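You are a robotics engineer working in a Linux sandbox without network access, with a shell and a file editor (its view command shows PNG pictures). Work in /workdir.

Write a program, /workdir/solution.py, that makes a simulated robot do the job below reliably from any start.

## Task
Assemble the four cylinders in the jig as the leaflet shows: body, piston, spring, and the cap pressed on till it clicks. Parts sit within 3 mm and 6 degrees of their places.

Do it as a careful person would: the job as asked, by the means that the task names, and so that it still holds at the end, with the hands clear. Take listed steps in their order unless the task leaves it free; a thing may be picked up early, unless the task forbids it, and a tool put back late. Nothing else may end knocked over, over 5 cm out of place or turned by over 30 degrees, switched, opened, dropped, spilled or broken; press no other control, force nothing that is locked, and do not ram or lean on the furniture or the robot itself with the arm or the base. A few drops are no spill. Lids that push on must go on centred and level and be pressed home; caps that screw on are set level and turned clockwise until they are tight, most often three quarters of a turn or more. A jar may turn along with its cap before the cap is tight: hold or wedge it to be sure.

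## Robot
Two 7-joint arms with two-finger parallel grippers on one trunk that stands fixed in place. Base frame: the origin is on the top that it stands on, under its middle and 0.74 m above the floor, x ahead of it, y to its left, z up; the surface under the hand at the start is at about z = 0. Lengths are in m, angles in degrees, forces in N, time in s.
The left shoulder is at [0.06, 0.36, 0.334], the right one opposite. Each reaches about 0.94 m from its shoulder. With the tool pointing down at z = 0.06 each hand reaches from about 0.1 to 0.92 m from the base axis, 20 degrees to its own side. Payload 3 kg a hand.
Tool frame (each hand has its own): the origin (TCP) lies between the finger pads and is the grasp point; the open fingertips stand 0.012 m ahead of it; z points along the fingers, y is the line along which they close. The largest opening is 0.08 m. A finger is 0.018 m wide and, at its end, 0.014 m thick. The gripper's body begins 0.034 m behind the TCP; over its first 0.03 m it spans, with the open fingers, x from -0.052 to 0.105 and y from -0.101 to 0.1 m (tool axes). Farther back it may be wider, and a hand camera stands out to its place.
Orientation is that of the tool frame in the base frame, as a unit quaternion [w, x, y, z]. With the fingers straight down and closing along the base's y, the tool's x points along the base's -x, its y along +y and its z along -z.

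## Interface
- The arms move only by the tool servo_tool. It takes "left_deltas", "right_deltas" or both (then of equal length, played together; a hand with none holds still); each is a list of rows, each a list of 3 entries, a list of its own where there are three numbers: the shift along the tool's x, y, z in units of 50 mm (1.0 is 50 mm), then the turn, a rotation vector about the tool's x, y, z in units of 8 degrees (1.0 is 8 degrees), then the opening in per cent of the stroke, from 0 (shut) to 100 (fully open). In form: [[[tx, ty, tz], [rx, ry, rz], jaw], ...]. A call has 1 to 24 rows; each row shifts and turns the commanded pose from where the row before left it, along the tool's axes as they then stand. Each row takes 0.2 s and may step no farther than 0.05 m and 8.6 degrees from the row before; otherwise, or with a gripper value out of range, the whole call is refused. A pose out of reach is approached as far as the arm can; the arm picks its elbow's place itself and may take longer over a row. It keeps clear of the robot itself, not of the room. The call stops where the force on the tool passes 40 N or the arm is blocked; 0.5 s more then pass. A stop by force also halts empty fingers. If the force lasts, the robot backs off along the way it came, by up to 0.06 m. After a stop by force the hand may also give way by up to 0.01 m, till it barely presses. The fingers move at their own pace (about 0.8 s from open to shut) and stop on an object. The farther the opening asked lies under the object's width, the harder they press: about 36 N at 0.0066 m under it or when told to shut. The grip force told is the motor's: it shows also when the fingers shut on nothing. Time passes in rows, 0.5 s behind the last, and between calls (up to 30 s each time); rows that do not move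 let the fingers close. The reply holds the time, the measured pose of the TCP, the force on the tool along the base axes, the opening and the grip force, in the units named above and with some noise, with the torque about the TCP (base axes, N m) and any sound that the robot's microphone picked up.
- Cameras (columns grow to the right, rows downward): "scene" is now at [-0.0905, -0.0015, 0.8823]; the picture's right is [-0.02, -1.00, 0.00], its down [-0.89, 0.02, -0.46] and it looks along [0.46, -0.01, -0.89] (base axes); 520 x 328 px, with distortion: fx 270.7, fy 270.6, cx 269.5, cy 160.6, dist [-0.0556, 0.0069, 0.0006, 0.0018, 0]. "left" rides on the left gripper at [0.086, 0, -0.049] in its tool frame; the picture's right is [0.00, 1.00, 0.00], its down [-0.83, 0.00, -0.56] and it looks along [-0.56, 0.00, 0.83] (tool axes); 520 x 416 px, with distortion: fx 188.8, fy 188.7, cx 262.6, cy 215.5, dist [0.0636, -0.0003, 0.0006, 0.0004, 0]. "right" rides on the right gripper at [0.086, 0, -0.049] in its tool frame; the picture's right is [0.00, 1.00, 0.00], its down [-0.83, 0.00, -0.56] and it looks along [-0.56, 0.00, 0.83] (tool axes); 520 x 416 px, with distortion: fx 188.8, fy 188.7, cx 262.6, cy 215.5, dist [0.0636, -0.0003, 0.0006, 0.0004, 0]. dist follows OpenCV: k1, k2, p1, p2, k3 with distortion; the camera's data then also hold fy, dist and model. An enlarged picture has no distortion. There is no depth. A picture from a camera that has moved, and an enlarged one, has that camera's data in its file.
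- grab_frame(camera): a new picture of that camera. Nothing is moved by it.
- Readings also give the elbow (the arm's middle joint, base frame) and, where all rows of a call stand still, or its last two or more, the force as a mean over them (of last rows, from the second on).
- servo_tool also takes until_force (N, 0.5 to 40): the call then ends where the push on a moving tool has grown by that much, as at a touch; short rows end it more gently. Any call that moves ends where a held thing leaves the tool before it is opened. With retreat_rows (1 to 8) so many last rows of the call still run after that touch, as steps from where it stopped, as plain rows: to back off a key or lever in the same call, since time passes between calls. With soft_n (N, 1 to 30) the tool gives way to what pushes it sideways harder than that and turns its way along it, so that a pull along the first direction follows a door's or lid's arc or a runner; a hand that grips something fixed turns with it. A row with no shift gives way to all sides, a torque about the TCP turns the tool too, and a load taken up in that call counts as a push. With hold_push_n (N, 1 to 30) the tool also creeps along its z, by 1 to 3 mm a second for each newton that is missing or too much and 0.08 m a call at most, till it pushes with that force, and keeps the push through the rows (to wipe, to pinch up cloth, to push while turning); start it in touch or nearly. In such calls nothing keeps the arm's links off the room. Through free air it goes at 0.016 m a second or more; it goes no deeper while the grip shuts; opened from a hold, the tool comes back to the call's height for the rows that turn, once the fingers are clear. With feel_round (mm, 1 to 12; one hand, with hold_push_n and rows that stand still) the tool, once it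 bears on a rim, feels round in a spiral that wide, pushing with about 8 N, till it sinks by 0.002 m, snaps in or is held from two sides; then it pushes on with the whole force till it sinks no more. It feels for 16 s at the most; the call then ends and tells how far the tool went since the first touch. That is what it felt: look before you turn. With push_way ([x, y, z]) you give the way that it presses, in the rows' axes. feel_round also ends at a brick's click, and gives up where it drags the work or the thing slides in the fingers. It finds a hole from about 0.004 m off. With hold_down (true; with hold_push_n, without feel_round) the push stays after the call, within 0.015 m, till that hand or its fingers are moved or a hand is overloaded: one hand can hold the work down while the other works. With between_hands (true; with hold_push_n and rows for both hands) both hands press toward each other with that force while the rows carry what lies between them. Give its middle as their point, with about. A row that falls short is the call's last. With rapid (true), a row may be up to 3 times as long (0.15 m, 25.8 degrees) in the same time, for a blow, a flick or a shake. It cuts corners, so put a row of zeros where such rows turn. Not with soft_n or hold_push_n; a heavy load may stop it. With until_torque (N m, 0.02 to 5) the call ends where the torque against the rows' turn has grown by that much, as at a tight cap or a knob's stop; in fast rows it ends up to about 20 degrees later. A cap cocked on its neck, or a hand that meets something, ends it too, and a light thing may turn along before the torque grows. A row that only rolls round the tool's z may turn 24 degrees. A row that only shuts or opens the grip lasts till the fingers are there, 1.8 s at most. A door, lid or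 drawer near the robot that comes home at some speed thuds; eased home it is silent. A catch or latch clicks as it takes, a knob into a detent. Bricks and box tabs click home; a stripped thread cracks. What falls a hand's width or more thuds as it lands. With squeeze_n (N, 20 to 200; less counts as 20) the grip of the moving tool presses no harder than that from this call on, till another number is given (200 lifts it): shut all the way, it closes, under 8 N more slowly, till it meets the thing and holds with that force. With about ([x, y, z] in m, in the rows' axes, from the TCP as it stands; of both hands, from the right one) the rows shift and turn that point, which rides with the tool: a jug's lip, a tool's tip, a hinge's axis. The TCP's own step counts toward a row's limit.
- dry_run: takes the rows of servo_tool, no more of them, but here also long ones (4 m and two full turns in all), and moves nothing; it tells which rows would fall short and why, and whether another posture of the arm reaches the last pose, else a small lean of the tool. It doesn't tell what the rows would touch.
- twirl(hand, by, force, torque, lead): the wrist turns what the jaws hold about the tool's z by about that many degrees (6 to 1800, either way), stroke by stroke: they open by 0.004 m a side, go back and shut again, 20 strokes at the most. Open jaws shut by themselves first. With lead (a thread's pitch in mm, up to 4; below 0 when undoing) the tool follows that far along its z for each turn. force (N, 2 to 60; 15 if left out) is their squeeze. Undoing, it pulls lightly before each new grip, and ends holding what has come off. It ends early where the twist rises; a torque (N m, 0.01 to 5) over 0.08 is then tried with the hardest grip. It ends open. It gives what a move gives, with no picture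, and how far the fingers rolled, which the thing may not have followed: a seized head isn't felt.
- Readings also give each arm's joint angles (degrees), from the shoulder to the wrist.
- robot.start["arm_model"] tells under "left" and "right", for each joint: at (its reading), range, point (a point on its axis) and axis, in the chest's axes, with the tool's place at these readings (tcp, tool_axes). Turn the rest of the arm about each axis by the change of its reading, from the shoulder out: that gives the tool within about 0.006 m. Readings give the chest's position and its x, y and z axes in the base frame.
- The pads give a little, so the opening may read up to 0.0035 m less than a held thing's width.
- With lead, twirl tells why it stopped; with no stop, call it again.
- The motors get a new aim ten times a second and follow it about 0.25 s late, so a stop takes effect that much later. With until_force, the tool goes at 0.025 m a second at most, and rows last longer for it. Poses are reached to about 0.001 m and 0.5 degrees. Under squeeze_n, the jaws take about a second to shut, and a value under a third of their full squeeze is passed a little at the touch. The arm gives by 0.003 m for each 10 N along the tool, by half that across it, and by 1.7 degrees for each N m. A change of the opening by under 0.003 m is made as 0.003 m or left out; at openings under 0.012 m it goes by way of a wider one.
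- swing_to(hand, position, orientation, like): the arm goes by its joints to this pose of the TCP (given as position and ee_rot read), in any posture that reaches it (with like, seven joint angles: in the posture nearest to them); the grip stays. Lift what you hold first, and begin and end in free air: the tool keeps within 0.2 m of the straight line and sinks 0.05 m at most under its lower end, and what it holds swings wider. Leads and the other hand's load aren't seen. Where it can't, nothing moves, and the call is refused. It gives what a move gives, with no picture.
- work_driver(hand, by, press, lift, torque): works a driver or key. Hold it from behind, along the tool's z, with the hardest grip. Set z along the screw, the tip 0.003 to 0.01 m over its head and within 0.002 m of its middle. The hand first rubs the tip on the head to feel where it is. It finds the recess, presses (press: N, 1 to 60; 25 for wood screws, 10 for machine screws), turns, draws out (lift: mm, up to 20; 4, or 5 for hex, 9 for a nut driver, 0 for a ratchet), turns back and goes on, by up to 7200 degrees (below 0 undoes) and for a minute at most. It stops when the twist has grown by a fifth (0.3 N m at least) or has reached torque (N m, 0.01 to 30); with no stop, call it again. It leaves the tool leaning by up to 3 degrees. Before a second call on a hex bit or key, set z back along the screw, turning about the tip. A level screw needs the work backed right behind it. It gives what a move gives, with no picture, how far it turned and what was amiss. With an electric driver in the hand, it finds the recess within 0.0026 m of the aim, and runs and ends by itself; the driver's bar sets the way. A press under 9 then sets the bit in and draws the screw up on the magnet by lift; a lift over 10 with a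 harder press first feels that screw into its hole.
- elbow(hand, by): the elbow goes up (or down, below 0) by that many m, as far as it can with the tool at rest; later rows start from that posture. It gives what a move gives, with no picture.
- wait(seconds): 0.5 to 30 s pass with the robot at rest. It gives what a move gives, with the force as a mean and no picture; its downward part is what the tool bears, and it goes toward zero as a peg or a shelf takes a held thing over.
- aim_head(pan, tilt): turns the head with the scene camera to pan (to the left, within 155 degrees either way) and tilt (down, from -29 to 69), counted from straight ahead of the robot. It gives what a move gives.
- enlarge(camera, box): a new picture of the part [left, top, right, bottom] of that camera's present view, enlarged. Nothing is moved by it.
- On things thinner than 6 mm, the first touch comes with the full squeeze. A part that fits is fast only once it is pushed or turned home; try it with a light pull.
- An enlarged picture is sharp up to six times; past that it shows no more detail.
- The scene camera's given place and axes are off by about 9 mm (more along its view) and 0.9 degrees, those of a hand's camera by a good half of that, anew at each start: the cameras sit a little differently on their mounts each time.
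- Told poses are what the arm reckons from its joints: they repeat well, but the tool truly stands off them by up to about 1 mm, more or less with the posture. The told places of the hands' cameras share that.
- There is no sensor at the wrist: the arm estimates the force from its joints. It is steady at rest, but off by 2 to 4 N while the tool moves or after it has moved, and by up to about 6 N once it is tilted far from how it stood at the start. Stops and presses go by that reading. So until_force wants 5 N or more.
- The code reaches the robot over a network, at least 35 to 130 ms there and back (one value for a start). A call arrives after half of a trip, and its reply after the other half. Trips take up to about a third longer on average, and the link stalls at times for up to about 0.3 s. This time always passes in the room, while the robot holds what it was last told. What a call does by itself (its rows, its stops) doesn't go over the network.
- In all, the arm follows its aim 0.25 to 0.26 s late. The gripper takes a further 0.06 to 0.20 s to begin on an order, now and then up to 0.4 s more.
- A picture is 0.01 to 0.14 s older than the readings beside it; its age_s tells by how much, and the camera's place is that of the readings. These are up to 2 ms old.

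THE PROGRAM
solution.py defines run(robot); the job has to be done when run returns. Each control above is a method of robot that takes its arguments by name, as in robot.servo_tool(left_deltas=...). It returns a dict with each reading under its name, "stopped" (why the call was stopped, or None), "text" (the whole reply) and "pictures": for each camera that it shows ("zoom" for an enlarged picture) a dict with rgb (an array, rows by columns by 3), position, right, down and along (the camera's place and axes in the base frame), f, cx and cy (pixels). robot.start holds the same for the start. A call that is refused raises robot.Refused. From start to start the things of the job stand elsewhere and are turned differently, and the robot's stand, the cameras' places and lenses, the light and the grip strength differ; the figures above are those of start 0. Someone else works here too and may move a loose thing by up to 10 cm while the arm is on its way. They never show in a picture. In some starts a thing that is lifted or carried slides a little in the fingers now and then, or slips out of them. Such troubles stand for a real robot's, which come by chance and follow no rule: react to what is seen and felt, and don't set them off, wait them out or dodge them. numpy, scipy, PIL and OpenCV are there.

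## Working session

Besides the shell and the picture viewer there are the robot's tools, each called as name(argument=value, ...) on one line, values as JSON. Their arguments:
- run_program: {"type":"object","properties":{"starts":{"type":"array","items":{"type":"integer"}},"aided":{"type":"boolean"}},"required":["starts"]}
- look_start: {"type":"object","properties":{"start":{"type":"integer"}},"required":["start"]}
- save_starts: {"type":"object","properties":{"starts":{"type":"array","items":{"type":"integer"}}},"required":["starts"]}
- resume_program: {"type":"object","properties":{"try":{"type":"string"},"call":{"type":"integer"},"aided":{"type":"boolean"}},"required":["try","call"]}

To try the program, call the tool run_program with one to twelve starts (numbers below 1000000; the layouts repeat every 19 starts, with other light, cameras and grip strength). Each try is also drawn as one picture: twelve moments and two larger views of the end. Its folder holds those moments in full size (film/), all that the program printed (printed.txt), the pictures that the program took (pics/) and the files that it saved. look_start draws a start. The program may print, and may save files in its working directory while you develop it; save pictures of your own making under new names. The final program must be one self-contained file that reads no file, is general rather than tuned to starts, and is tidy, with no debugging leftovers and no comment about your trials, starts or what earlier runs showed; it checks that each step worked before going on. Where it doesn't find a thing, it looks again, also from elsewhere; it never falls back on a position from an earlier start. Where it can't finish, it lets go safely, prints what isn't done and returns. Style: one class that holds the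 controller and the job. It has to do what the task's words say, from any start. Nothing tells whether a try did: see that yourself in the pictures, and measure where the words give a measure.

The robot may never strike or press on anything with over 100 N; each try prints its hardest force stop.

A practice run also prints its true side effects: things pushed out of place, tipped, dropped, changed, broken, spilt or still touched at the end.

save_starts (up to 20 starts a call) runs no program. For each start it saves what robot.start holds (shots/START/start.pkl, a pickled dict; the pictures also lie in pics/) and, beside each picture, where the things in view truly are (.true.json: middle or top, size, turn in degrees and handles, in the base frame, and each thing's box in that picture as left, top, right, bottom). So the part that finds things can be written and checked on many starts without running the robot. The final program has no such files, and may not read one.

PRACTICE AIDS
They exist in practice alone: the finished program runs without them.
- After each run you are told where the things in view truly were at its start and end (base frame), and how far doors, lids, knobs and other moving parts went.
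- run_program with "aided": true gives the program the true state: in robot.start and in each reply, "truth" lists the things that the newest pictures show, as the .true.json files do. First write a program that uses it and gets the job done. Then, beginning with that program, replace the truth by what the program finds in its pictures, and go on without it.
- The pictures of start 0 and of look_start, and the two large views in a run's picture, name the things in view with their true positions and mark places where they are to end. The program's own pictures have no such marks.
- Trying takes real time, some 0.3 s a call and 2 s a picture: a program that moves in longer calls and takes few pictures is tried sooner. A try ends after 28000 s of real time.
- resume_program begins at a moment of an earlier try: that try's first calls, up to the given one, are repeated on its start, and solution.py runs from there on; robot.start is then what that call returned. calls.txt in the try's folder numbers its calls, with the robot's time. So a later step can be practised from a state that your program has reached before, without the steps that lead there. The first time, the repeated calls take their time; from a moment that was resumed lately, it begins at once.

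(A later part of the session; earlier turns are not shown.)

```bash
cd /workdir && cat src/40_calib.py src/50_search.py src/70_job.py
```

```text
    # ---------------------------------------------------------------- cameras

    def frame(self, camera):
        self.lens[camera] = make_view(self.robot.grab_frame(camera=camera)["pictures"][camera], self.mount[camera])
        return self.lens[camera]

    def lens_at(self, hand, place, axes):
        """The model of a hand's camera with the tool at this pose."""
        lens = SimpleNamespace(**vars(self.lens[hand]))
        lens.told_place, lens.told_axes = place + axes @ CAMERA_ON_TOOL, axes @ CAMERA_AXES
        return remount(lens, self.mount[hand])

    def enlarge(self, hand, points):
        """An enlarged picture of these points from where the hand is."""
        box = box_around(self.lens_at(hand, *self.pose(hand)), points)
        reply = self.robot.enlarge(camera=hand, box=[int(round(v)) for v in box])
        return make_view(reply["pictures"]["zoom"], self.mount[hand])

    def look_down(self, hand, point, height, yaw, like=None):
        """Brings a hand's camera over a point, or as nearly so as the arm and the things around allow."""
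        outward = azimuth(self.outward(hand, point))
        slants = [np.zeros(3), 0.8 * heading(outward)]
        slants += [slant * heading(outward + way) for slant in (0.2, 0.45) for way in range(0, 360, 90)]
        options = []
        for turn, tilt, slant, more in itertools.product((0, -45, 45, -100, 100, 180), (8, 22, 36), slants, (0, 0.05, 0.11)):
            axes, eye = tool_axes(yaw + turn, tilt), point + (UP + slant) * (height + more)
            place, sight = eye - axes @ CAMERA_ON_TOOL, np.linspace(point + UP * 0.04, eye, 30)
            column, row = project(self.lens_at(hand, place, axes), point) / self.lens[hand].rgb.shape[1::-1]
            hidden = np.mean(sight[:, 2] < self.bench[map_cells(sight)] - 0.015)
            if 0.17 < row < 0.6:
                cost = abs(turn) / 60 + tilt / 60 + 5 * np.linalg.norm(slant) + 8 * more + abs(column - 0.5) + 12 * hidden
                options.append((cost, hand, place, axes))
        return self.go_to_best(options, 0.015, like)

    def find_jig(self):
        """The jig's rough pose by the head camera; the head turns if the jig isn't in view."""
        for pan in (None, 0, -25, 25):
            if pan is not None:
                self.state = self.robot.aim_head(pan=pan, tilt=60)
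            score, jig = match_strip(self.frame("scene"), (0.1, -0.5), (0.6, 0.5), np.radians(np.arange(-30, 31, 3)), 0.003)
            if score > 0.12:
                return jig
        raise RuntimeError("the jig was not found")

    def calibrate(self, hand, rough):
        """Finds a hand camera's true mount, and the jig as that arm reckons, from views of the label strip."""
        side = 1 if hand == "right" else -1
        views = []
        for roll, tilt, distance, shift in CALIBRATION_STANDS:
            aim = on_jig(rough, [shift[0], side * shift[1], 0])
            outward = self.outward(hand, aim)
            lean = turned(np.cross(UP, unit(outward)) * np.clip((0.36 - np.linalg.norm(outward)) * 4, 0, 0.6))
            axes = lean @ tool_axes(azimuth(outward) + side * roll, tilt)
            if self.go_to_best([(more * 20, hand, aim - (distance + more) * axes[:, 2], axes) for more in (0, 0.03)]):
                views.append(self.frame(hand))
        self.mount[hand], self.jig[hand] = fit_mount(views, rough)
        return views

    # ---------------------------------------------------------------- finding the parts

    def update_map(self, more=()):
        self.heights = with_things(self.bench, [*self.parts, *sum(self.stacks, []), *more])

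    def scan(self, hand, spots, height=0.35):
        """Enlarged views of squares of the bench, each with the whole picture from the same stand."""
        self.take_turn(hand)
        self.set_jaw(hand, STROKE)
        tiles = []
        for spot in spots:
            if self.look_down(hand, spot, height, 0):
                whole, reach = self.frame(hand), 0.34 * height
                tiles.append(self.enlarge(hand, spot + box_skin((-reach, -reach, 0), np.array([reach, reach, 0.01]), 1)))
                tiles[-1].spot, tiles[-1].reach, tiles[-1].whole = spot, reach, whole
        return tiles

    def scan_half(self, hand, shift=0.0, height=0.35):
        """Scans that side of the station on which an arm stands."""
        side = 1 if hand == "left" else -1
        spots = [on_jig(self.jig[hand], [ahead + shift, side * (aside + shift), -STRIP_HEIGHT])
                 for k, aside in enumerate((0.06, 0.19, 0.32, 0.44)) for ahead in (-0.07, 0.08, 0.23)[::(-1) ** k]]
        return self.scan(hand, spots, height)

    def survey(self):
        """Finds the jig, calibrates both hand cameras on it, maps the bench and lists the parts."""
        for hand in HANDS:
            self.park(hand)
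        rough = self.find_jig()
        self.heights = fenced(guessed_heights(rough), rough)
        self.bench = np.zeros(MAP_SHAPE, np.float32)
        tiles, hues, labels = [], [], []
        for hand in HANDS:
            self.take_turn(hand)
            labels += self.calibrate(hand, rough)
            half = self.scan_half(hand)
            hues += [bench_hue([tile.whole for tile in half], self.jig[hand])] * len(half)
            tiles += half
        jig = np.mean([self.jig[hand] for hand in HANDS], 0)
        self.bench = fenced(survey_heights([tile.whole for tile in tiles], hues), jig)
        for label in label_middles():
            colour = colour_at(labels, on_jig(jig, [label]))
            piston = "silver piston" if colour == "black" else "black piston"
            self.wanted.append([f"{colour} body", piston, "spring", "cap"])
            self.seats.append(make_thing("seat", on_jig(jig, label + [SEAT_BEHIND_STRIP, 0, 0])))
            self.stacks.append([])
        for name in PARTS:
            self.note_parts(tiles, name)
        self.bench = with_stock(self.bench, self.parts + self.seats)

    def missing(self, name):
        """How many parts of a kind are neither in the jig nor known on the bench."""
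        return sum(self.wanted, []).count(name) - sum(thing.name == name for thing in self.parts + sum(self.stacks, []))

    def is_open(self, thing):
        """Whether a part could be here, with what is known to stand about and what close looks have not borne out."""
        low = ndimage.minimum(self.bench[map_cells(middle_of(thing) + 0.015 * spokes(UP, heading(0), 8))]) < 0.06
        others = self.parts + sum(self.stacks, [])
        doubts = sum(other.name == thing.name and gap(thing, other) < 0.008 for other in self.doubted)
        return low and doubts < 3 and all(gap(thing, other) > 0.4 * (thing.width + other.width) + 0.004 for other in others)

    def note_parts(self, tiles, name):
        """Adds the missing parts of a kind that these views show, standing ones first."""
        for tilt in (0,) + PARTS[name][5]:
            if self.missing(name) > 0:
                for _, thing in find_parts(tiles, name, tilt, self.is_open)[:self.missing(name)]:
                    if name == "spring":
                        thing.place += UP * (self.floor_at(middle_of(thing)) - lowest(thing))
                    self.parts.append(thing)
        self.update_map()

    def floor_at(self, point):
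        """The height of the bench, or of the tray, under a point."""
        return min(self.bench[map_cells(point + 0.006 * spokes(UP, heading(0), 8))].min(), TRAY_FLOOR)

    def search_near(self, hand, name, point):
        """Looks for a missing part around a point, in widening rounds."""
        for offsets in ([(-0.05, 0), (0.05, 0)], [(0.06, 0.1), (-0.06, 0.1), (-0.06, -0.1), (0.06, -0.1)]):
            if self.missing(name) > 0:
                self.note_parts(self.scan(hand, [np.append(point[:2] + offset, 0) for offset in offsets]), name)

    def search_all(self):
        """Looks for missing parts all over the station, from other stands than before."""
        shift, height = self.search_stands.pop(0)
        for hand in HANDS:
            if any(self.missing(name) > 0 for name in PARTS):
                tiles = self.scan_half(hand, shift, height)
                for name in PARTS:
                    self.note_parts(tiles, name)

    def measure(self, hand, things, reach, yaw, like=None):
        """Things as they stand now, from a close view straight down; None if they aren't seen within reach."""
        first = things[0]
        if not self.look_down(hand, middle_of(first), 0.16, yaw, like):
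            return None
        view = self.enlarge(hand, middle_of(first) + (0.025 + reach) * box_skin(-np.ones(3), np.ones(3), 2) * [1, 1, 0.3])
        return fit_spring(view, first, reach) if first.name == "spring" else fit_rigid(view, things, reach)

    # ---------------------------------------------------------------- the job

    def add_part(self, seat):
        """One try at fetching the next part for a seat and fitting it."""
        name = self.wanted[seat][len(self.stacks[seat])]
        if self.search_stands and not any(thing.name == name for thing in self.parts):
            self.search_all()
        choices = [thing for thing in self.parts if thing.name == name]
        if not choices:
            return
        missing = self.missing(name)
        hand = self.pick(min(choices, key=lambda thing: gap(thing, self.seats[seat]) + (not stands(thing))), seat)
        if self.holds(hand) and lean_left(self.held[hand]) < MOST_LEAN and self.insert(hand, seat):
            self.leave_on(hand, seat)
        elif self.holds(hand):
            self.put_down(hand)
        if self.missing(name) > missing:
            self.held[hand] = None
            self.search_near(hand, name, self.last_seen)

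    def assemble(self):
        """All bodies, then all pistons, all springs and all caps, each cap pressed home at once."""
        for step, seat in itertools.product(range(4), range(4)):
            for _ in range(TRIES_PER_STEP):
                if len(self.stacks[seat]) == step:
                    self.add_part(seat)
                if len(self.stacks[seat]) == 4 and seat not in self.pressed:
                    self.press(seat)

    def finish(self):
        """Sets down what is still held, raises both arms and tells what is not done."""
        for hand in HANDS:
            try:
                if self.holds(hand):
                    self.put_down(hand)
                self.park(hand)
            except (RuntimeError, self.robot.Refused) as trouble:
                print(f"While clearing away: {trouble}.")
        if not self.stacks:
            print("Not done: no cylinder is assembled.")
        for seat, stack in enumerate(self.stacks):
            if seat not in self.pressed:
                lacking = ", ".join(self.wanted[seat][len(stack):]) or "its cap's click"
                print(f"Not done: cylinder {seat + 1} from the left lacks {lacking}.")

    def work(self):
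        try:
            self.survey()
            self.assemble()
        except (RuntimeError, self.robot.Refused) as trouble:
            print(f"Stopped: {trouble}.")
        self.finish()


def run(robot):
    Assembler(robot).work()
```

```bash
cd /workdir && cat src/60_handle.py src/15_fit.py src/17_grasp.py
```

```text
    # ---------------------------------------------------------------- handling

    def crowding(self, place, axes, fingers):
        """A cost for how far the fingers reach into what stands about, and for how near the hand comes to it."""
        points = place + fingers @ axes.T
        into = np.clip(self.heights[map_cells(points)] - points[:, 2], 0, 0.02)
        return 500 * into.max() + 3000 * into.mean() + 400 * max(0.006 - self.tool_room(place, axes, self.hand_skin), 0)

    def plan(self, options, opening, taken=None, most_strain=np.inf):
        """The best of some poses (cost, hand, place, axes) low over the bench, as (hand, place, axes, joints), or None."""
        def fingers(place, axes):
            return finger_skin(opening, opening_for(taken, place, axes) if taken else 0.0)

        approach = APPROACH if taken else 0.0
        options = [(cost + self.crowding(place, axes, fingers(place, axes)) + 0.6 * self.is_parked(hand), hand, place, axes)
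                   for cost, hand, place, axes in options]
        for hand, place, axes, joints in itertools.islice(self.easiest(options), 200):
            if self.strain(hand, joints) < most_strain and self.arm_room(hand, joints) > 0:
                hover = self.hover_over(hand, place - approach * axes[:, 2], axes, joints)
                if hover and self.route(hand, PARKED, hover[2]):
                    return hand, place, axes, joints
        return None

    def hover_over(self, hand, place, axes, joints):
        """The lowest clear pose over this one from which there is a way up, as (place, axes, joints), or None."""
        for rise in (0.02, 0.035, 0.05, 0.07, 0.1, 0.14):
            path = self.follow(hand, joints, [(place + UP * rise, axes)])
            if path and self.is_clear(hand, path[-1:], 0.01) and self.lane(hand, path[-1], 0.15, 0):
                return place + UP * rise, axes, path[-1]
        return None

    def come_over(self, hand, place, axes, joints):
        hover = self.hover_over(hand, place, axes, joints)
        return hover is not None and self.travel(hand, *hover)

    def lower(self, hand, place, axes, stretch):
        """Goes down to a pose, feeling its way over the last stretch; returns by how much it stayed above."""
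        if self.pose(hand)[0][2] < (place + stretch)[2] or self.glide(hand, place + stretch, axes, step=0.005, until_force=10):
            self.glide(hand, place, axes, step=0.00125, until_force=6)
        return self.pose(hand)[0][2] - place[2]

    def rise(self, hand, by):
        self.glide(hand, self.pose(hand)[0] + UP * by, step=0.012)

    def holds(self, hand):
        held = self.held[hand]
        return held is not None and -0.004 < self.state[f"{hand}_opening"] - held.width < 0.002 + 0.005 * (held.name == "spring")

    def let_go(self, hand):
        self.set_jaw(hand, self.state[f"{hand}_opening"] + 0.012)
        self.held[hand] = None

    def seat_cost(self, hand, seat, tilt):
        """How awkward it is for a hand to work over a seat at this tilt; at worst it sets the part down again."""
        options = [(0, hand, self.seats[seat].place + UP * 0.04, tool_axes(yaw, tilt)) for yaw in range(0, 360, 30)]
        choice = self.plan(options, PRESS_OPENING, most_strain=MOST_STRAIN - 0.5)
        return REGRASP_COST if choice is None else self.strain(hand, choice[3])

    def plan_grasp(self, thing, seat, hands):
        """The grasp that suits both the part's place and its seat, or None; one like those that failed comes last."""
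        options = []
        for (cost, place, axes, held), hand in itertools.product(grasps(thing), hands):
            cost += self.seat_cost(hand, seat, round(righting_tilt(held))) if lean_left(held) < MOST_LEAN else REGRASP_COST
            for failed_hand, failed_place, failed_axes, _ in self.failed_grasps:
                apart, twisted = np.linalg.norm(place - failed_place), 3 - np.trace(axes.T @ failed_axes)
                cost += (failed_hand == hand and apart < 0.035) + 4 * np.exp(-(apart / 0.012) ** 2 - twisted / 0.1)
            options.append((cost, hand, place, axes))
        return self.plan(options, thing.width + JAW_ROOM, taken=thing)

    def pick(self, thing, seat):
        """Tries to take a part up, after a close look at it; returns the hand that tried.

        A part that was swept into the grasp may have tipped on the way, so it is only moved into the open.
        """
        self.parts, self.last_seen = [other for other in self.parts if other is not thing], thing.place
        self.update_map()
        choice = self.plan_grasp(thing, seat, HANDS)
        if choice is None:
            self.doubted.append(thing)
            return min(HANDS, key=self.is_parked)
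        hand, _, axes, joints = choice
        self.update_map([thing])
        self.take_turn(hand)
        seen = self.measure(hand, [thing], 0.018, azimuth(-axes[:, 0]), joints)
        self.update_map()
        exact = seen and self.plan_grasp(seen[0], seat, [hand])
        if exact:
            self.grip(seen[0], *exact)
            if self.holds(hand) and sweep_of(seen[0], *exact[1:3]) > 0.007:
                self.put_down(hand)
        else:
            self.doubted.append(thing)
        if not self.holds(hand):
            self.failed_grasps.append(exact or choice)
            self.update_map([thing])
        return hand

    def grip(self, thing, hand, place, axes, joints):
        """Shuts the fingers on a part, if they get down beside it, and lifts it."""
        approach = -APPROACH * axes[:, 2]
        self.set_jaw(hand, opening_for(thing, place, axes))
        if not self.come_over(hand, place + approach, axes, joints):
            return
        short = self.lower(hand, place, axes, approach)
        if self.state["stopped"]:
            self.rise(hand, 0.001)
        if short < 0.007:
            held = self.held[hand] = as_held(thing, *self.pose(hand))
            held.place[1] -= (held.place + held.axis * held.grip)[1]
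            self.set_jaw(hand, 0, squeeze_n=30)
            if not self.holds(hand):
                self.let_go(hand)
        raised = self.pose(hand)[0] + UP * 0.014
        self.servo(hand, self.rows(hand, [(raised, axes), (raised - 0.025 * axes[:, 2], axes)], 0.01))

    def bare_spots(self, hand):
        """Spots of bare bench around the jig, with room about them and in good reach of both arms: (cost, spot), best first."""
        room = ndimage.distance_transform_edt(self.heights < 0.001)[::8, ::8].ravel() * MAP_CELL
        spots = map_places()[::8, ::8].reshape(-1, 3)
        costs = 5 * np.linalg.norm(spots - self.pose(hand)[0], axis=1) - 80 * np.minimum(room, 0.05) + 20 * (room < 0.025)
        costs += 9 * ((spots[:, 0] < 0.15) | (spots[:, 0] > self.jig[hand][0] + 0.26))
        costs += sum(15 * np.maximum(abs(np.linalg.norm(self.outward(arm, spots), axis=1) - 0.56) - 0.18, 0) for arm in HANDS)
        return [(costs[k] - costs.min(), spots[k]) for k in np.argsort(costs)[:120:2]]

    def put_down(self, hand):
        """Sets the held part on bare bench, as nearly upright as can be, and lists it there; a touch too early rules a spot out."""
        held, tilt = self.held[hand], righting_tilt(self.held[hand])
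        height = max(setting_height(held) - 0.001, lowest_tcp(tilt))
        for allowed in (0.005, 0.01, 0.02, 0.04):
            choice = self.plan([(cost, hand, spot + UP * height, tool_axes(yaw, tilt)) for cost, spot in self.bare_spots(hand)
                                for yaw in range(0, 360, 30)], held.width + JAW_ROOM)
            if choice and self.come_over(*choice):
                if self.lower(*choice[:3], UP * 0.012) < allowed or not self.holds(hand):
                    break
                self.heights = with_things(self.heights, [carried(held, *self.pose(hand))])
                self.rise(hand, 0.05)
        else:
            raise RuntimeError(f"there is no room to set a {held.name} down")
        if self.holds(hand):
            thing = carried(held, *self.pose(hand))
            self.parts.append(resting(thing.name, middle_of(thing) * [1, 1, 0], 90 * (not stands(thing)), azimuth(thing.axis)))
        self.let_go(hand)
        self.rise(hand, 0.04)
        self.update_map()

    # ---------------------------------------------------------------- fitting

    def rigid_stack(self, seat):
        """What shows a clean outline on a seat."""
        return self.stacks[seat][3:] or self.stacks[seat][:2] or [self.seats[seat]]

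    def locate_seat(self, hand, seat, axes, joints):
        """Measures a seat with what stands on it, as this hand reckons; tells whether it was seen."""
        for turn in (0, 90):
            seen = self.measure(hand, self.rigid_stack(seat), 0.006, azimuth(-axes[:, 0]) + turn, joints)
            if seen is not None:
                for thing in [self.seats[seat]] + self.stacks[seat]:
                    thing.place[:2] = seen[0].place[:2]
                return True
        return False

    def line_up(self, hand, seat):
        """Looks how the held part now sits in the fingers; returns where over the seat its foot has to go.

        Across the fingers the part and the seat are taken from one picture, so that the camera's errors cancel.
        """
        place, axes = self.pose(hand)
        thing, below, across = carried(self.held[hand], place, axes), self.rigid_stack(seat), axes[:, 1]
        corners = 0.027 * box_skin(-np.ones(3), np.ones(3), 2)
        view = self.enlarge(hand, np.vstack([middle_of(thing) + corners, below[0].place + corners]))
        fitted = fit_held(view, thing, place, across)
        view.screens = [fitted or thing]
        seen = refine([view], below, np.c_[[across, np.cross(across, UP)], np.zeros((2, 3))])
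        if fitted is None or scorer([view], seen, 0.0004)()[0] < 0.35:
            return self.seats[seat].place
        self.held[hand] = in_tool(fitted, place, axes)
        return self.seats[seat].place + across * (across @ (seen[0].place - below[0].place))

    def upright_over(self, hand, spot, height, axes):
        """The tool pose, nearest to these axes, that holds its part upright with the foot at a height over a spot."""
        held = self.held[hand]
        axes = turned(np.cross(axes @ held.axis, UP)) @ axes
        return np.append(spot[:2], height) - axes @ held.place, axes

    def insert(self, hand, seat):
        """Lowers the held part into its place on a seat; tells whether it went in."""
        held, (entry, home, _) = self.held[hand], STEPS[len(self.stacks[seat])]
        poses = [self.upright_over(hand, self.seats[seat].place, home + 0.002, tool_axes(yaw, righting_tilt(held)))
                 for yaw in range(0, 360, 15)]
        choice = self.plan([(0, hand, *pose) for pose in poses], held.width + JAW_ROOM, most_strain=MOST_STRAIN)
        if choice is None:
            return False
        axes, joints = choice[2:]
        if not self.locate_seat(hand, seat, axes, joints) or not self.holds(hand):
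            return False
        if not self.come_over(hand, *self.upright_over(hand, self.seats[seat].place, entry - 0.015, axes), joints):
            return False
        depth, enough = home - 0.002 * (held.name != "spring"), (entry - home) / 2 + 0.0015
        for offset in [np.zeros(3), *0.0015 * spokes(UP, np.cross(axes[:, 1], UP), 6)[[0, 3, 1, 4, 2, 5]]]:
            if not self.holds(hand):
                return False
            place, axes = self.upright_over(hand, self.line_up(hand, seat) + offset, depth, axes)
            self.glide(hand, np.append(place[:2], self.pose(hand)[0][2]), axes)
            if self.lower(hand, place, axes, UP * (entry - home + 0.006)) > enough and "body" in held.name and self.holds(hand):
                self.stay(hand, hold_push_n=10, feel_round=4, push_way=(-UP @ axes).tolist())
            if self.pose(hand)[0][2] - place[2] < enough:
                return self.holds(hand)
            self.rise(hand, 0.008)
        self.rise(hand, 0.03)
        return False

    def leave_on(self, hand, seat):
        """Lets an inserted part go, and counts it as fitted once it is seen in its place."""
        stack, name = self.stacks[seat], self.held[hand].name
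        _, home, score = STEPS[len(stack)]
        thing = make_thing(name, np.append(self.seats[seat].place[:2], SPRING_AT_REST if name == "spring" else home))
        self.last_seen = thing.place
        self.let_go(hand)
        self.rise(hand, 0.04)
        self.update_map([thing])
        (place, axes), region = self.pose(hand), middle_of(thing) + 0.033 * box_skin(-np.ones(3), np.ones(3), 2)
        for turn in (0, 60, -60):
            there = not turn or self.go_to_best([(0, hand, place, turned(UP * np.radians(turn)) @ axes)])
            if there and presence(self.enlarge(hand, region), thing, stack[:2]) > score:
                stack.append(thing)
                return

    def press(self, seat):
        """Presses a cap on with the fingertips on both sides of the rod, gently at first, till it clicks."""
        cap, above = self.stacks[seat][-1], UP * (self.stacks[seat][-1].height + 0.025)
        choice = self.plan([(0, hand, cap.place + above, tool_axes(yaw)) for hand in HANDS for yaw in range(0, 360, 15)], PRESS_OPENING)
        if choice is None:
            return
        hand, _, axes, joints = choice
        self.take_turn(hand)
        self.set_jaw(hand, PRESS_OPENING)
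        if not self.locate_seat(hand, seat, axes, joints) or not self.come_over(hand, cap.place + above, axes, joints):
            return
        if self.lower(hand, cap.place + above - UP * 0.016, axes, UP * 0.007) < 0.008:
            for _ in range(10):
                if self.state[f"{hand}_ft_force"][2] > (20 if seat in self.clicked else 31):
                    break
                self.glide(hand, self.pose(hand)[0] - UP * 0.0015)
            self.pressed |= self.clicked & {seat}
        self.rise(hand, 0.04)


def fit_mount(views, rough):
    """A camera's true mount and the jig's pose that explain the label strip's edges in all views."""
    points, tangents = strip_edges()
    on_label = (abs(points[:, 0]) < 0.007) & (abs(points[:, 1]) < 0.12)

    def seek(view, jig, reach, colour, used):
        pixels, normals, strength = seek_edges(view, on_jig(jig, points), tangents @ turned(UP * jig[3]).T, reach, colour)
        return pixels, normals, strength * used * (strength > 0.25 * np.percentile(strength, 80))

    seen = []
    for view in views:
        remount(view, np.zeros(6))
        turns = rough[3] + np.radians(np.arange(-6, 7, 2))
        score, jig = match_strip(view, rough[:2] - 0.05, rough[:2] + 0.05, turns, 0.0015)
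        if score > 0.1:
            for reach in (10, 5, 2):
                found = seek(view, jig, reach, YELLOW, True)
                jig = least_squares(lambda pose: edge_misses(view, on_jig(pose, points), found), jig,
                                    loss="soft_l1", x_scale=0.001).x
            seen.append((view, seek(view, jig, 1.5, None, on_label)))
    if len(seen) < 4:
        raise RuntimeError("the jig's label strip was not seen often enough")

    def misses(values):
        edges = on_jig(np.insert(values[6:], 2, STRIP_HEIGHT), points)
        return np.concatenate([edge_misses(remount(view, values[:6]), edges, found) for view, found in seen])

    values = least_squares(misses, np.r_[np.zeros(6), rough[[0, 1, 3]]], loss="soft_l1", f_scale=0.5, x_scale=0.001).x
    if np.percentile(abs(misses(values)), 80) > 1.0:
        raise RuntimeError("the views of the label strip do not agree")
    return values[:6], np.insert(values[6:], 2, STRIP_HEIGHT)


def tip_depth(tilt):
    """How far the fingers' lowest corners lie under the TCP."""
    return 0.012 * np.cos(np.radians(tilt)) + 0.009 * abs(np.sin(np.radians(tilt)))


def righting_tilt(held):
    """The tool's tilt, within what the hand can do near the bench, that holds a part most nearly upright."""
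    return float(np.clip(np.degrees(np.arctan2(held.axis[0], -held.axis[2])), *TILT_RANGE))


def lean_left(held):
    """The angle by which a held part still leans at that tilt."""
    return np.degrees(np.arccos(np.clip((tool_axes(0, righting_tilt(held)) @ held.axis)[2], -1, 1)))


def as_held(thing, place, axes):
    """A part in the frame of a tool that shuts on it here; a spring is counted whichever end up suits best."""
    held = in_tool(thing, place, axes)
    ends = [held, make_thing(held.name, held.place + held.axis * held.height, -held.axis)]
    return min(ends[:1 + (thing.name == "spring")], key=lean_left)


def lowest_tcp(tilt):
    """How near to the bench the TCP may come at a tilt."""
    return max(tip_depth(tilt) + 0.0015, 0.02 * (tilt > 42))


def setting_height(held):
    """The TCP's height at which a held part, as upright as it can be held, touches the bench."""
    return -lowest(carried(held, np.zeros(3), tool_axes(0, righting_tilt(held))))


def sweep_of(thing, place, axes):
    """How far a finger pushes a part along when the tool shuts on it at this pose."""
    return abs((thing.place + thing.axis * thing.grip - place) @ axes[:, 1])


def opening_for(thing, place, axes):
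    return round(thing.width + JAW_ROOM + 2 * sweep_of(thing, place, axes), 3)


def grasps(thing):
    """Tool poses that take a part: (cost, place, axes, part as held).

    One that can't right it may still move it into the open. Out of a corner, one finger sweeps a spring to the middle.
    """
    grip = thing.place + thing.axis * thing.grip
    tips = max(grip[2] - 0.006, lowest(thing) + 0.0015)
    nudges = [(0, 0, 0), (0, 0, 0.004), (-0.003, 0, 0), (0.003, 0, 0)] + [(-0.007, 0, 0), (0.007, 0, 0)] * (not stands(thing))
    sweeps = [(0.007, aside, 0) for aside in (-0.026, -0.014, 0, 0.014, 0.026) if thing.name == "spring"]
    for turn, tilt, (shift, aside, lift) in [*itertools.product(range(0, 360, 15), (0, -10, -20, 15, 30, 42), nudges),
                                             *itertools.product(range(0, 360, 5), [42], sweeps)]:
        yaw = azimuth(thing.axis) + turn
        place, axes = np.append(grip[:2], tips + tip_depth(tilt) + lift) + heading(yaw) * shift, tool_axes(yaw, tilt)
        askew, off_middle = abs(axes[:, 1] @ thing.axis), abs((grip - place) @ axes[:, 0])
        if (askew < 0.3 or thing.name == "spring") and off_middle < 0.0088:
            held = as_held(thing, place, axes)
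            fall = max(lowest_tcp(righting_tilt(held)) - setting_height(held), 0)
            cost = abs(tilt) / 30 + min(max(lean_left(held) - 22, 0) / 4, 8) + 3 * askew * (askew < 0.99) + 600 * fall
            cost += 250 * abs(shift) + (250 if stands(thing) else 600) * lift + 30 * np.sqrt(abs(aside))
            yield cost, place + axes[:, 1] * aside, axes, held
```

```bash
cd /workdir && cat src/12_map.py src/14_shapes.py
```

```text
def hue(rgb):
    red, green, blue = np.moveaxis(np.log(rgb + 6), -1, 0)
    return np.stack([blue - red, green - (red + blue) / 2], -1)


def beside_hand(view, pixels):
    """Which pixels of a hand camera's whole picture the open hand leaves free."""
    column, row = np.moveaxis((pixels - view.centre) / view.focal, -1, 0)
    return in_picture(view, pixels) & ((row < 0.25) | ((abs(column) < 0.33) & (row < 0.84)))


def bench_hue(views, jig):
    """The hue of the bare bench, taken in front of the jig."""
    grid = on_jig(jig, level_grid((-0.1, -0.12), (-0.03, 0.12), -jig[2], 0.01))
    hues = [sample(hue(smoothed(view)), project(view, grid))[beside_hand(view, project(view, grid))] for view in views]
    return np.median(np.vstack(hues), 0)


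def bare_cells(view, usual):
    """The map's cells that a view shows as bare bench, and those that it covers at all."""
    rgb, hues = smoothed(view), hue(smoothed(view, 1.0))
    for _ in range(3):
        alike = hues[np.linalg.norm(hues - usual, axis=2) < 0.07]
        usual = alike.mean(0) if len(alike) else usual
    bare = np.linalg.norm((hues - usual) / [0.1, 0.06], axis=2) < 1
    bare &= (rgb.max(2) < 250) & (rgb.min(2) > 25)
    bare = cv2.morphologyEx(np.float32(bare), cv2.MORPH_OPEN, np.ones((3, 3)))
    pixels = np.vstack([project(view, band) for band in np.array_split(map_places(), 12)])
    return (sample(bare, pixels) > 0.5) & in_picture(view, pixels), beside_hand(view, pixels)


def edge_heights(views, cells, covered, edge, outward):
    """How high things stand along their outlines, by how much of the bench they hide from each view."""
    steps = np.arange(1, 80) * MAP_CELL
    heights = np.zeros((len(views), len(edge)))
    for height, view, (bare, shown) in zip(heights, views, cells):
        away = (edge - view.place) * [1, 1, 0]
        distance = np.linalg.norm(away, axis=1)
        line = map_cells(edge[:, None] + unit(away)[:, None] * steps[:, None])
        first = np.argmax(bare[line], 1)
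        hidden = np.arange(len(steps)) <= first[:, None]
        telling = (abs(distance / view.place[2] - 1) < 0.6) & (np.sum(unit(away)[:, :2] * outward, 1) > 0.5)
        telling &= (shown[line] | ~hidden).all(1) & ((covered[line] & hidden).sum(1) < 3)
        height[:] = telling * view.place[2] * first * MAP_CELL / (distance + steps[first])
    return np.sort(heights, 0)[-2]


def survey_heights(views, hues):
    """The heights of what stands on the bench: flat things as trays, tall ones roofed by a plane, wide ones as boards."""
    cells = [bare_cells(view, usual) for view, usual in zip(views, hues)]
    patches = ndimage.label(np.sum([bare for bare, _ in cells], 0) >= 3)[0]
    covered = (patches == 0) | (np.bincount(patches.ravel())[patches] < 400)
    covered = cv2.morphologyEx(np.uint8(covered), cv2.MORPH_OPEN, cv2.getStructuringElement(cv2.MORPH_ELLIPSE, (11, 11))) > 0
    depth = ndimage.distance_transform_edt(covered) * MAP_CELL
    heights = np.where(depth > 0.0075, TRAY_FLOOR, TRAY_RIM) * covered
    outline = covered & (depth < 1.5 * MAP_CELL)
    outward = -unit(np.stack(np.gradient(ndimage.gaussian_filter(covered * 1.0, 3)), -1)[outline])
    places, rims = map_places() + UP, np.zeros(MAP_SHAPE)
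    rims[outline] = edge_heights(views, cells, covered, map_places()[outline], outward)
    cores, count = ndimage.label(depth > 0.027)
    distance, nearest = ndimage.distance_transform_edt(cores == 0, return_indices=True)
    things = cores[tuple(nearest)] * (covered & (distance * MAP_CELL < 0.04))
    ahead = places[..., 0] - np.maximum.accumulate(np.where(covered, -1, places[..., 0]))
    for thing in (things == k for k in range(1, count + 1)):
        tall = thing & (rims > 0.045)
        if depth[thing].max() > 0.11:
            heights[thing] = np.minimum(0.01 + 2.7 * ahead[thing], TALLEST)
        elif tall.sum() >= 20:
            roof = least_squares(lambda plane: places[tall] @ plane - rims[tall], np.zeros(3), loss="cauchy", f_scale=0.005).x
            heights[thing] = np.clip(1.12 * places[thing] @ roof, 0.04, TALLEST)
    return heights


def with_stock(heights, things):
    """Heights in which a tray that holds none of these things counts as a holder, and a wide one as full of other stock."""
    patches = ndimage.label(heights > 0)[0]
    used = patches[map_cells(np.array([middle_of(thing) for thing in things]))]
    others = np.float32(~np.isin(patches, [0, *used]))
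    wide = cv2.dilate(cv2.erode(others, np.ones((25, 25))), np.ones((15, 15)))
    return np.max([heights, others * HOLDER_HEIGHT, wide * STOCK_HEIGHT], 0)


def guessed_heights(jig):
    """Heights to keep over before the bench has been surveyed: low things, and taller ones toward the back."""
    behind = map_places()[..., 0] - jig[0] - 0.14
    return np.clip(0.065 + 0.55 * behind, 0.065, TALLEST - 0.01)


def over_plate(jig, points, margin=0.0):
    local = (points - jig[:3]) @ turned(UP * jig[3]) - PLATE_MIDDLE
    return np.all(abs(local[..., :2]) < np.array(PLATE_SIZE) / 2 + margin, -1)


def fenced(heights, jig):
    """Heights with the jig in them and with the station's sides, its back and the head's post as walls."""
    x, y, _ = np.moveaxis(map_places(), -1, 0)
    heights = np.where((x < 0.05) | (np.hypot(x - 0.06, abs(y) - 0.36) < FOOT_RADIUS + 0.01), 0, heights)
    heights = np.maximum(heights, over_plate(jig, map_places()) * PLATE_HEIGHT)
    walls = (abs(y - jig[1]) > STATION_HALF_WIDTH) & (abs(y) > 0.525) | (x > jig[0] + WALL_BEHIND_STRIP) | (np.hypot(x + 0.04, y) < 0.07)
    return np.float32(np.where(walls, 2.0, heights))


@functools.cache
def shape_of(section):
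    """A round thing's corners in m, and a raster (0.1 mm) of its inside by radius and height."""
    corners = np.array(SECTIONS[section], float)
    inside = cv2.fillPoly(np.zeros((600, 300), np.uint8), [np.int32(np.rint(corners * 10) + [0, 10])], 1)
    return corners / 1000, cv2.erode(inside, np.ones((5, 5))) > 0


def is_inside(thing, points):
    height = (points - thing.place) @ thing.axis
    radius = np.linalg.norm(points - thing.place - height[..., None] * thing.axis, axis=-1)
    return shape_of(thing.section)[1][np.clip(height * 1e4 + 10, 0, 599).astype(int), np.clip(radius * 1e4, 0, 299).astype(int)]


def is_hidden(things, points, eye):
    rays = points[:, None] + unit(eye - points)[:, None] * np.geomspace(0.0005, 0.06, 48)[:, None]
    return np.any([np.zeros(len(points), bool)] + [is_inside(thing, rays).any(1) for thing in things], 0)


def make_thing(name, place, axis=UP):
    """A part, or a seat, by the middle of its foot and its axis."""
    section, colour, face, grip, width, tilts = PARTS.get(name, (name,) + (None,) * 5)
    return SimpleNamespace(name=name, section=section, colour=colour, face=face, grip=grip, width=width, tilts=tilts,
                           height=round(shape_of(section)[0][:, 1].max(), 3), place=np.array(place, float), axis=unit(axis))


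def middle_of(thing):
    return thing.place + thing.axis * thing.height / 2


def stands(thing):
    return thing.axis[2] > 0.7


def lowest(thing):
    radius, height = shape_of(thing.section)[0].T
    return thing.place[2] + np.min(height * thing.axis[2] - radius * np.hypot(*thing.axis[:2]))


def resting(name, spot, tilt=0, yaw=0):
    """A part that stands or lies with its middle over a spot."""
    thing = make_thing(name, np.zeros(3), UP * np.cos(np.radians(tilt)) + heading(yaw) * np.sin(np.radians(tilt)))
    thing.place = spot - middle_of(thing) * [1, 1, 0] - UP * lowest(thing)
    return thing


def spokes(axis, toward, count):
    """Evenly spread directions across an axis, the first as near to the given one as can be."""
    first = unit(np.cross(np.cross(axis, toward + [1e-5, 2e-5, 0]), axis))
    angles = np.arange(count)[:, None] * 2 * np.pi / count
    return np.cos(angles) * first + np.sin(angles) * np.cross(axis, first)


def skin_of(thing):
    """Points all over a thing."""
    corners, around = shape_of(thing.section)[0], spokes(thing.axis, UP, 72)
    section = np.vstack([np.linspace(a, b, 2 + int(np.linalg.norm(b - a) / 0.002)) for a, b in zip(corners, np.roll(corners, -1, 0))])
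    return np.vstack([thing.place + height * thing.axis + radius * around for radius, height in section])


def outline(things, eye, step=0.002):
    """Points and tangents on the edges and sides of things, as far as they can be seen from the eye."""
    points, tangents = [], []
    for thing in things:
        corners, toward = shape_of(thing.section)[0], eye - middle_of(thing)
        for (radius, height), (next_radius, next_height) in zip(corners, np.roll(corners, -1, 0)):
            ring = spokes(thing.axis, toward, 4 * int(np.ceil(1.5 * radius / step)))
            points.append(thing.place + height * thing.axis + radius * ring)
            tangents.append(np.cross(thing.axis, ring))
            front, side = spokes(thing.axis, toward, 4)[:2]
            if radius == next_radius and next_height > height + 0.003 and toward @ front > radius:
                heights = np.arange(height + step / 2, next_height, step / 2)[:, None]
                cosine = radius / (toward @ front)
                for sine in np.sqrt(1 - cosine ** 2) * np.array([-1, 1]):
                    points.append(thing.place + heights * thing.axis + radius * (cosine * front + sine * side))
                    tangents.append(np.tile(thing.axis, (len(heights), 1)))
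    points, tangents = np.vstack(points), np.vstack(tangents)
    seen = ~is_hidden(things, points, eye)
    return points[seen], tangents[seen]


def slopes(image, blur):
    down, right = np.gradient(cv2.GaussianBlur(image, (0, 0), blur), axis=(0, 1))
    return down, right


def edge_field(rgb, blur):
    """A picture's sharp steps: the doubled angle of their normal, as a vector that nears length 1 with contrast."""
    levels = np.log(rgb + 15) @ EDGE_COLOURS.astype(np.float32)
    down, right = slopes(levels, blur)
    steep, broad = (np.sqrt(np.sum(np.square(pair), (0, 3))) for pair in ((down, right), slopes(levels, 3 * blur + 1)))
    contrast = np.maximum(steep - broad, 0)[..., None] * (3.5 * blur + 1)
    return unit(np.stack([np.sum(right ** 2 - down ** 2, 2), np.sum(2 * right * down, 2)], -1)) * contrast / (contrast + 0.08)


def field_of(view, thing, spread):
    """A view's edges, widened by so many m at a thing's distance."""
    scale = view.focal[0] / max((middle_of(thing) - view.place) @ view.axes[:, 2], 0.03)
    blur, spread = round(max(0.0001 * scale, 0.6), 1), round(max(spread * scale, 0.3), 1)
    if blur not in view.fields:
        view.fields[blur] = np.float16(edge_field(np.float32(view.rgb), blur))
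    field = cv2.GaussianBlur(np.float32(view.fields[blur]), (0, 0), spread) * float(np.hypot(1, spread / np.hypot(blur, 0.5)))
    return field / np.maximum(np.sqrt(field[..., :1] ** 2 + field[..., 1:] ** 2), 1)


def pattern_of(view, things):
    """The points of things' outline that a view shows, and weights that rate a field there from 0 to 1."""
    points, tangents = outline(things, view.place)
    pixels = project(view, points)
    used = in_picture(view, pixels) & ~is_hidden(view.screens, points, view.place)
    along, across = unit(project(view, points + 1e-4 * tangents) - pixels)[used].T
    return points[used], np.stack([across ** 2 - along ** 2, -2 * along * across], -1) / max(used.sum(), len(used) / 2, 1)


def match_map(view, things, reach, step):
    """How well each thing fits a view when shifted over a level square: the shifts, and a map of scores for each."""
    first = things[0]
    middle = first.place + first.axis * first.face[1] if first.face and stands(first) else middle_of(first)
    half, count = int(0.045 / step), int(reach / step)
    offsets = np.arange(-count - half, count + half + 1) * step
    shifts = np.stack(np.broadcast_arrays(offsets[None, :], offsets[:, None], 0), -1)
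    pixels = project(view, middle + shifts)
    field = sample(field_of(view, first, 0.6 * step), pixels) * in_picture(view, pixels)[..., None]
    maps = []
    for thing in things:
        points, weights = pattern_of(view, [thing])
        rays = points - view.place
        on_level = view.place + rays * (middle[2] - view.place[2]) / np.minimum(rays[:, 2:], -1e-3)
        cells = np.clip(np.rint((on_level - middle)[:, :2] / step).astype(int) + half, 0, 2 * half)
        pattern = np.zeros((2 * half + 1, 2 * half + 1, 2), np.float32)
        np.add.at(pattern, (cells[:, 1], cells[:, 0]), weights)
        maps.append(cv2.matchTemplate(field, pattern, cv2.TM_CCORR))
    return shifts[half:-half, half:-half], np.array(maps)


def scorer(views, things, spread):
    """A function of a shift and a turn of things that tells how well their outline then fits each view."""
    pivot = middle_of(things[0])
    patterns = [(view, field_of(view, things[0], spread), *pattern_of(view, things)) for view in views]

    def scores(shift=np.zeros(3), turn=np.zeros(3)):
        rotation = turned(turn).T
        return np.array([np.sum(sample(field, project(view, (points - pivot) @ rotation + pivot + shift)[None]) * weights)
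                         if len(points) else 0.0 for view, field, points, weights in patterns])
    return scores


def carried(thing, place, axes):
    """A thing known in the tool's frame, with the tool at this pose."""
    return make_thing(thing.name, place + axes @ thing.place, axes @ thing.axis)


def in_tool(thing, place, axes):
    return make_thing(thing.name, (thing.place - place) @ axes, thing.axis @ axes)


def moved(things, shift, turn=np.zeros(3)):
    pivot, rotation = middle_of(things[0]), turned(turn)
    return [make_thing(thing.name, pivot + shift + rotation @ (thing.place - pivot), rotation @ thing.axis) for thing in things]


def refine(views, things, ways, blurs=(0.001, 0.0004, 0.00015)):
    """Things moved as one to where they fit the views best; ways are the shifts and turns (six numbers) open to them."""
    for blur in blurs:
        scores = scorer(views, things, blur)
        start = np.vstack([np.zeros(len(ways)), np.eye(len(ways))]) * blur
        best = minimize(lambda x: -scores(*np.split(x @ ways, 2)).sum(), start[0], method="Nelder-Mead",
                        options=dict(initial_simplex=start, xatol=blur / 10, fatol=1.0, maxfev=60 * len(ways))).x
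        things = moved(things, *np.split(best @ ways, 2))
    return things
```

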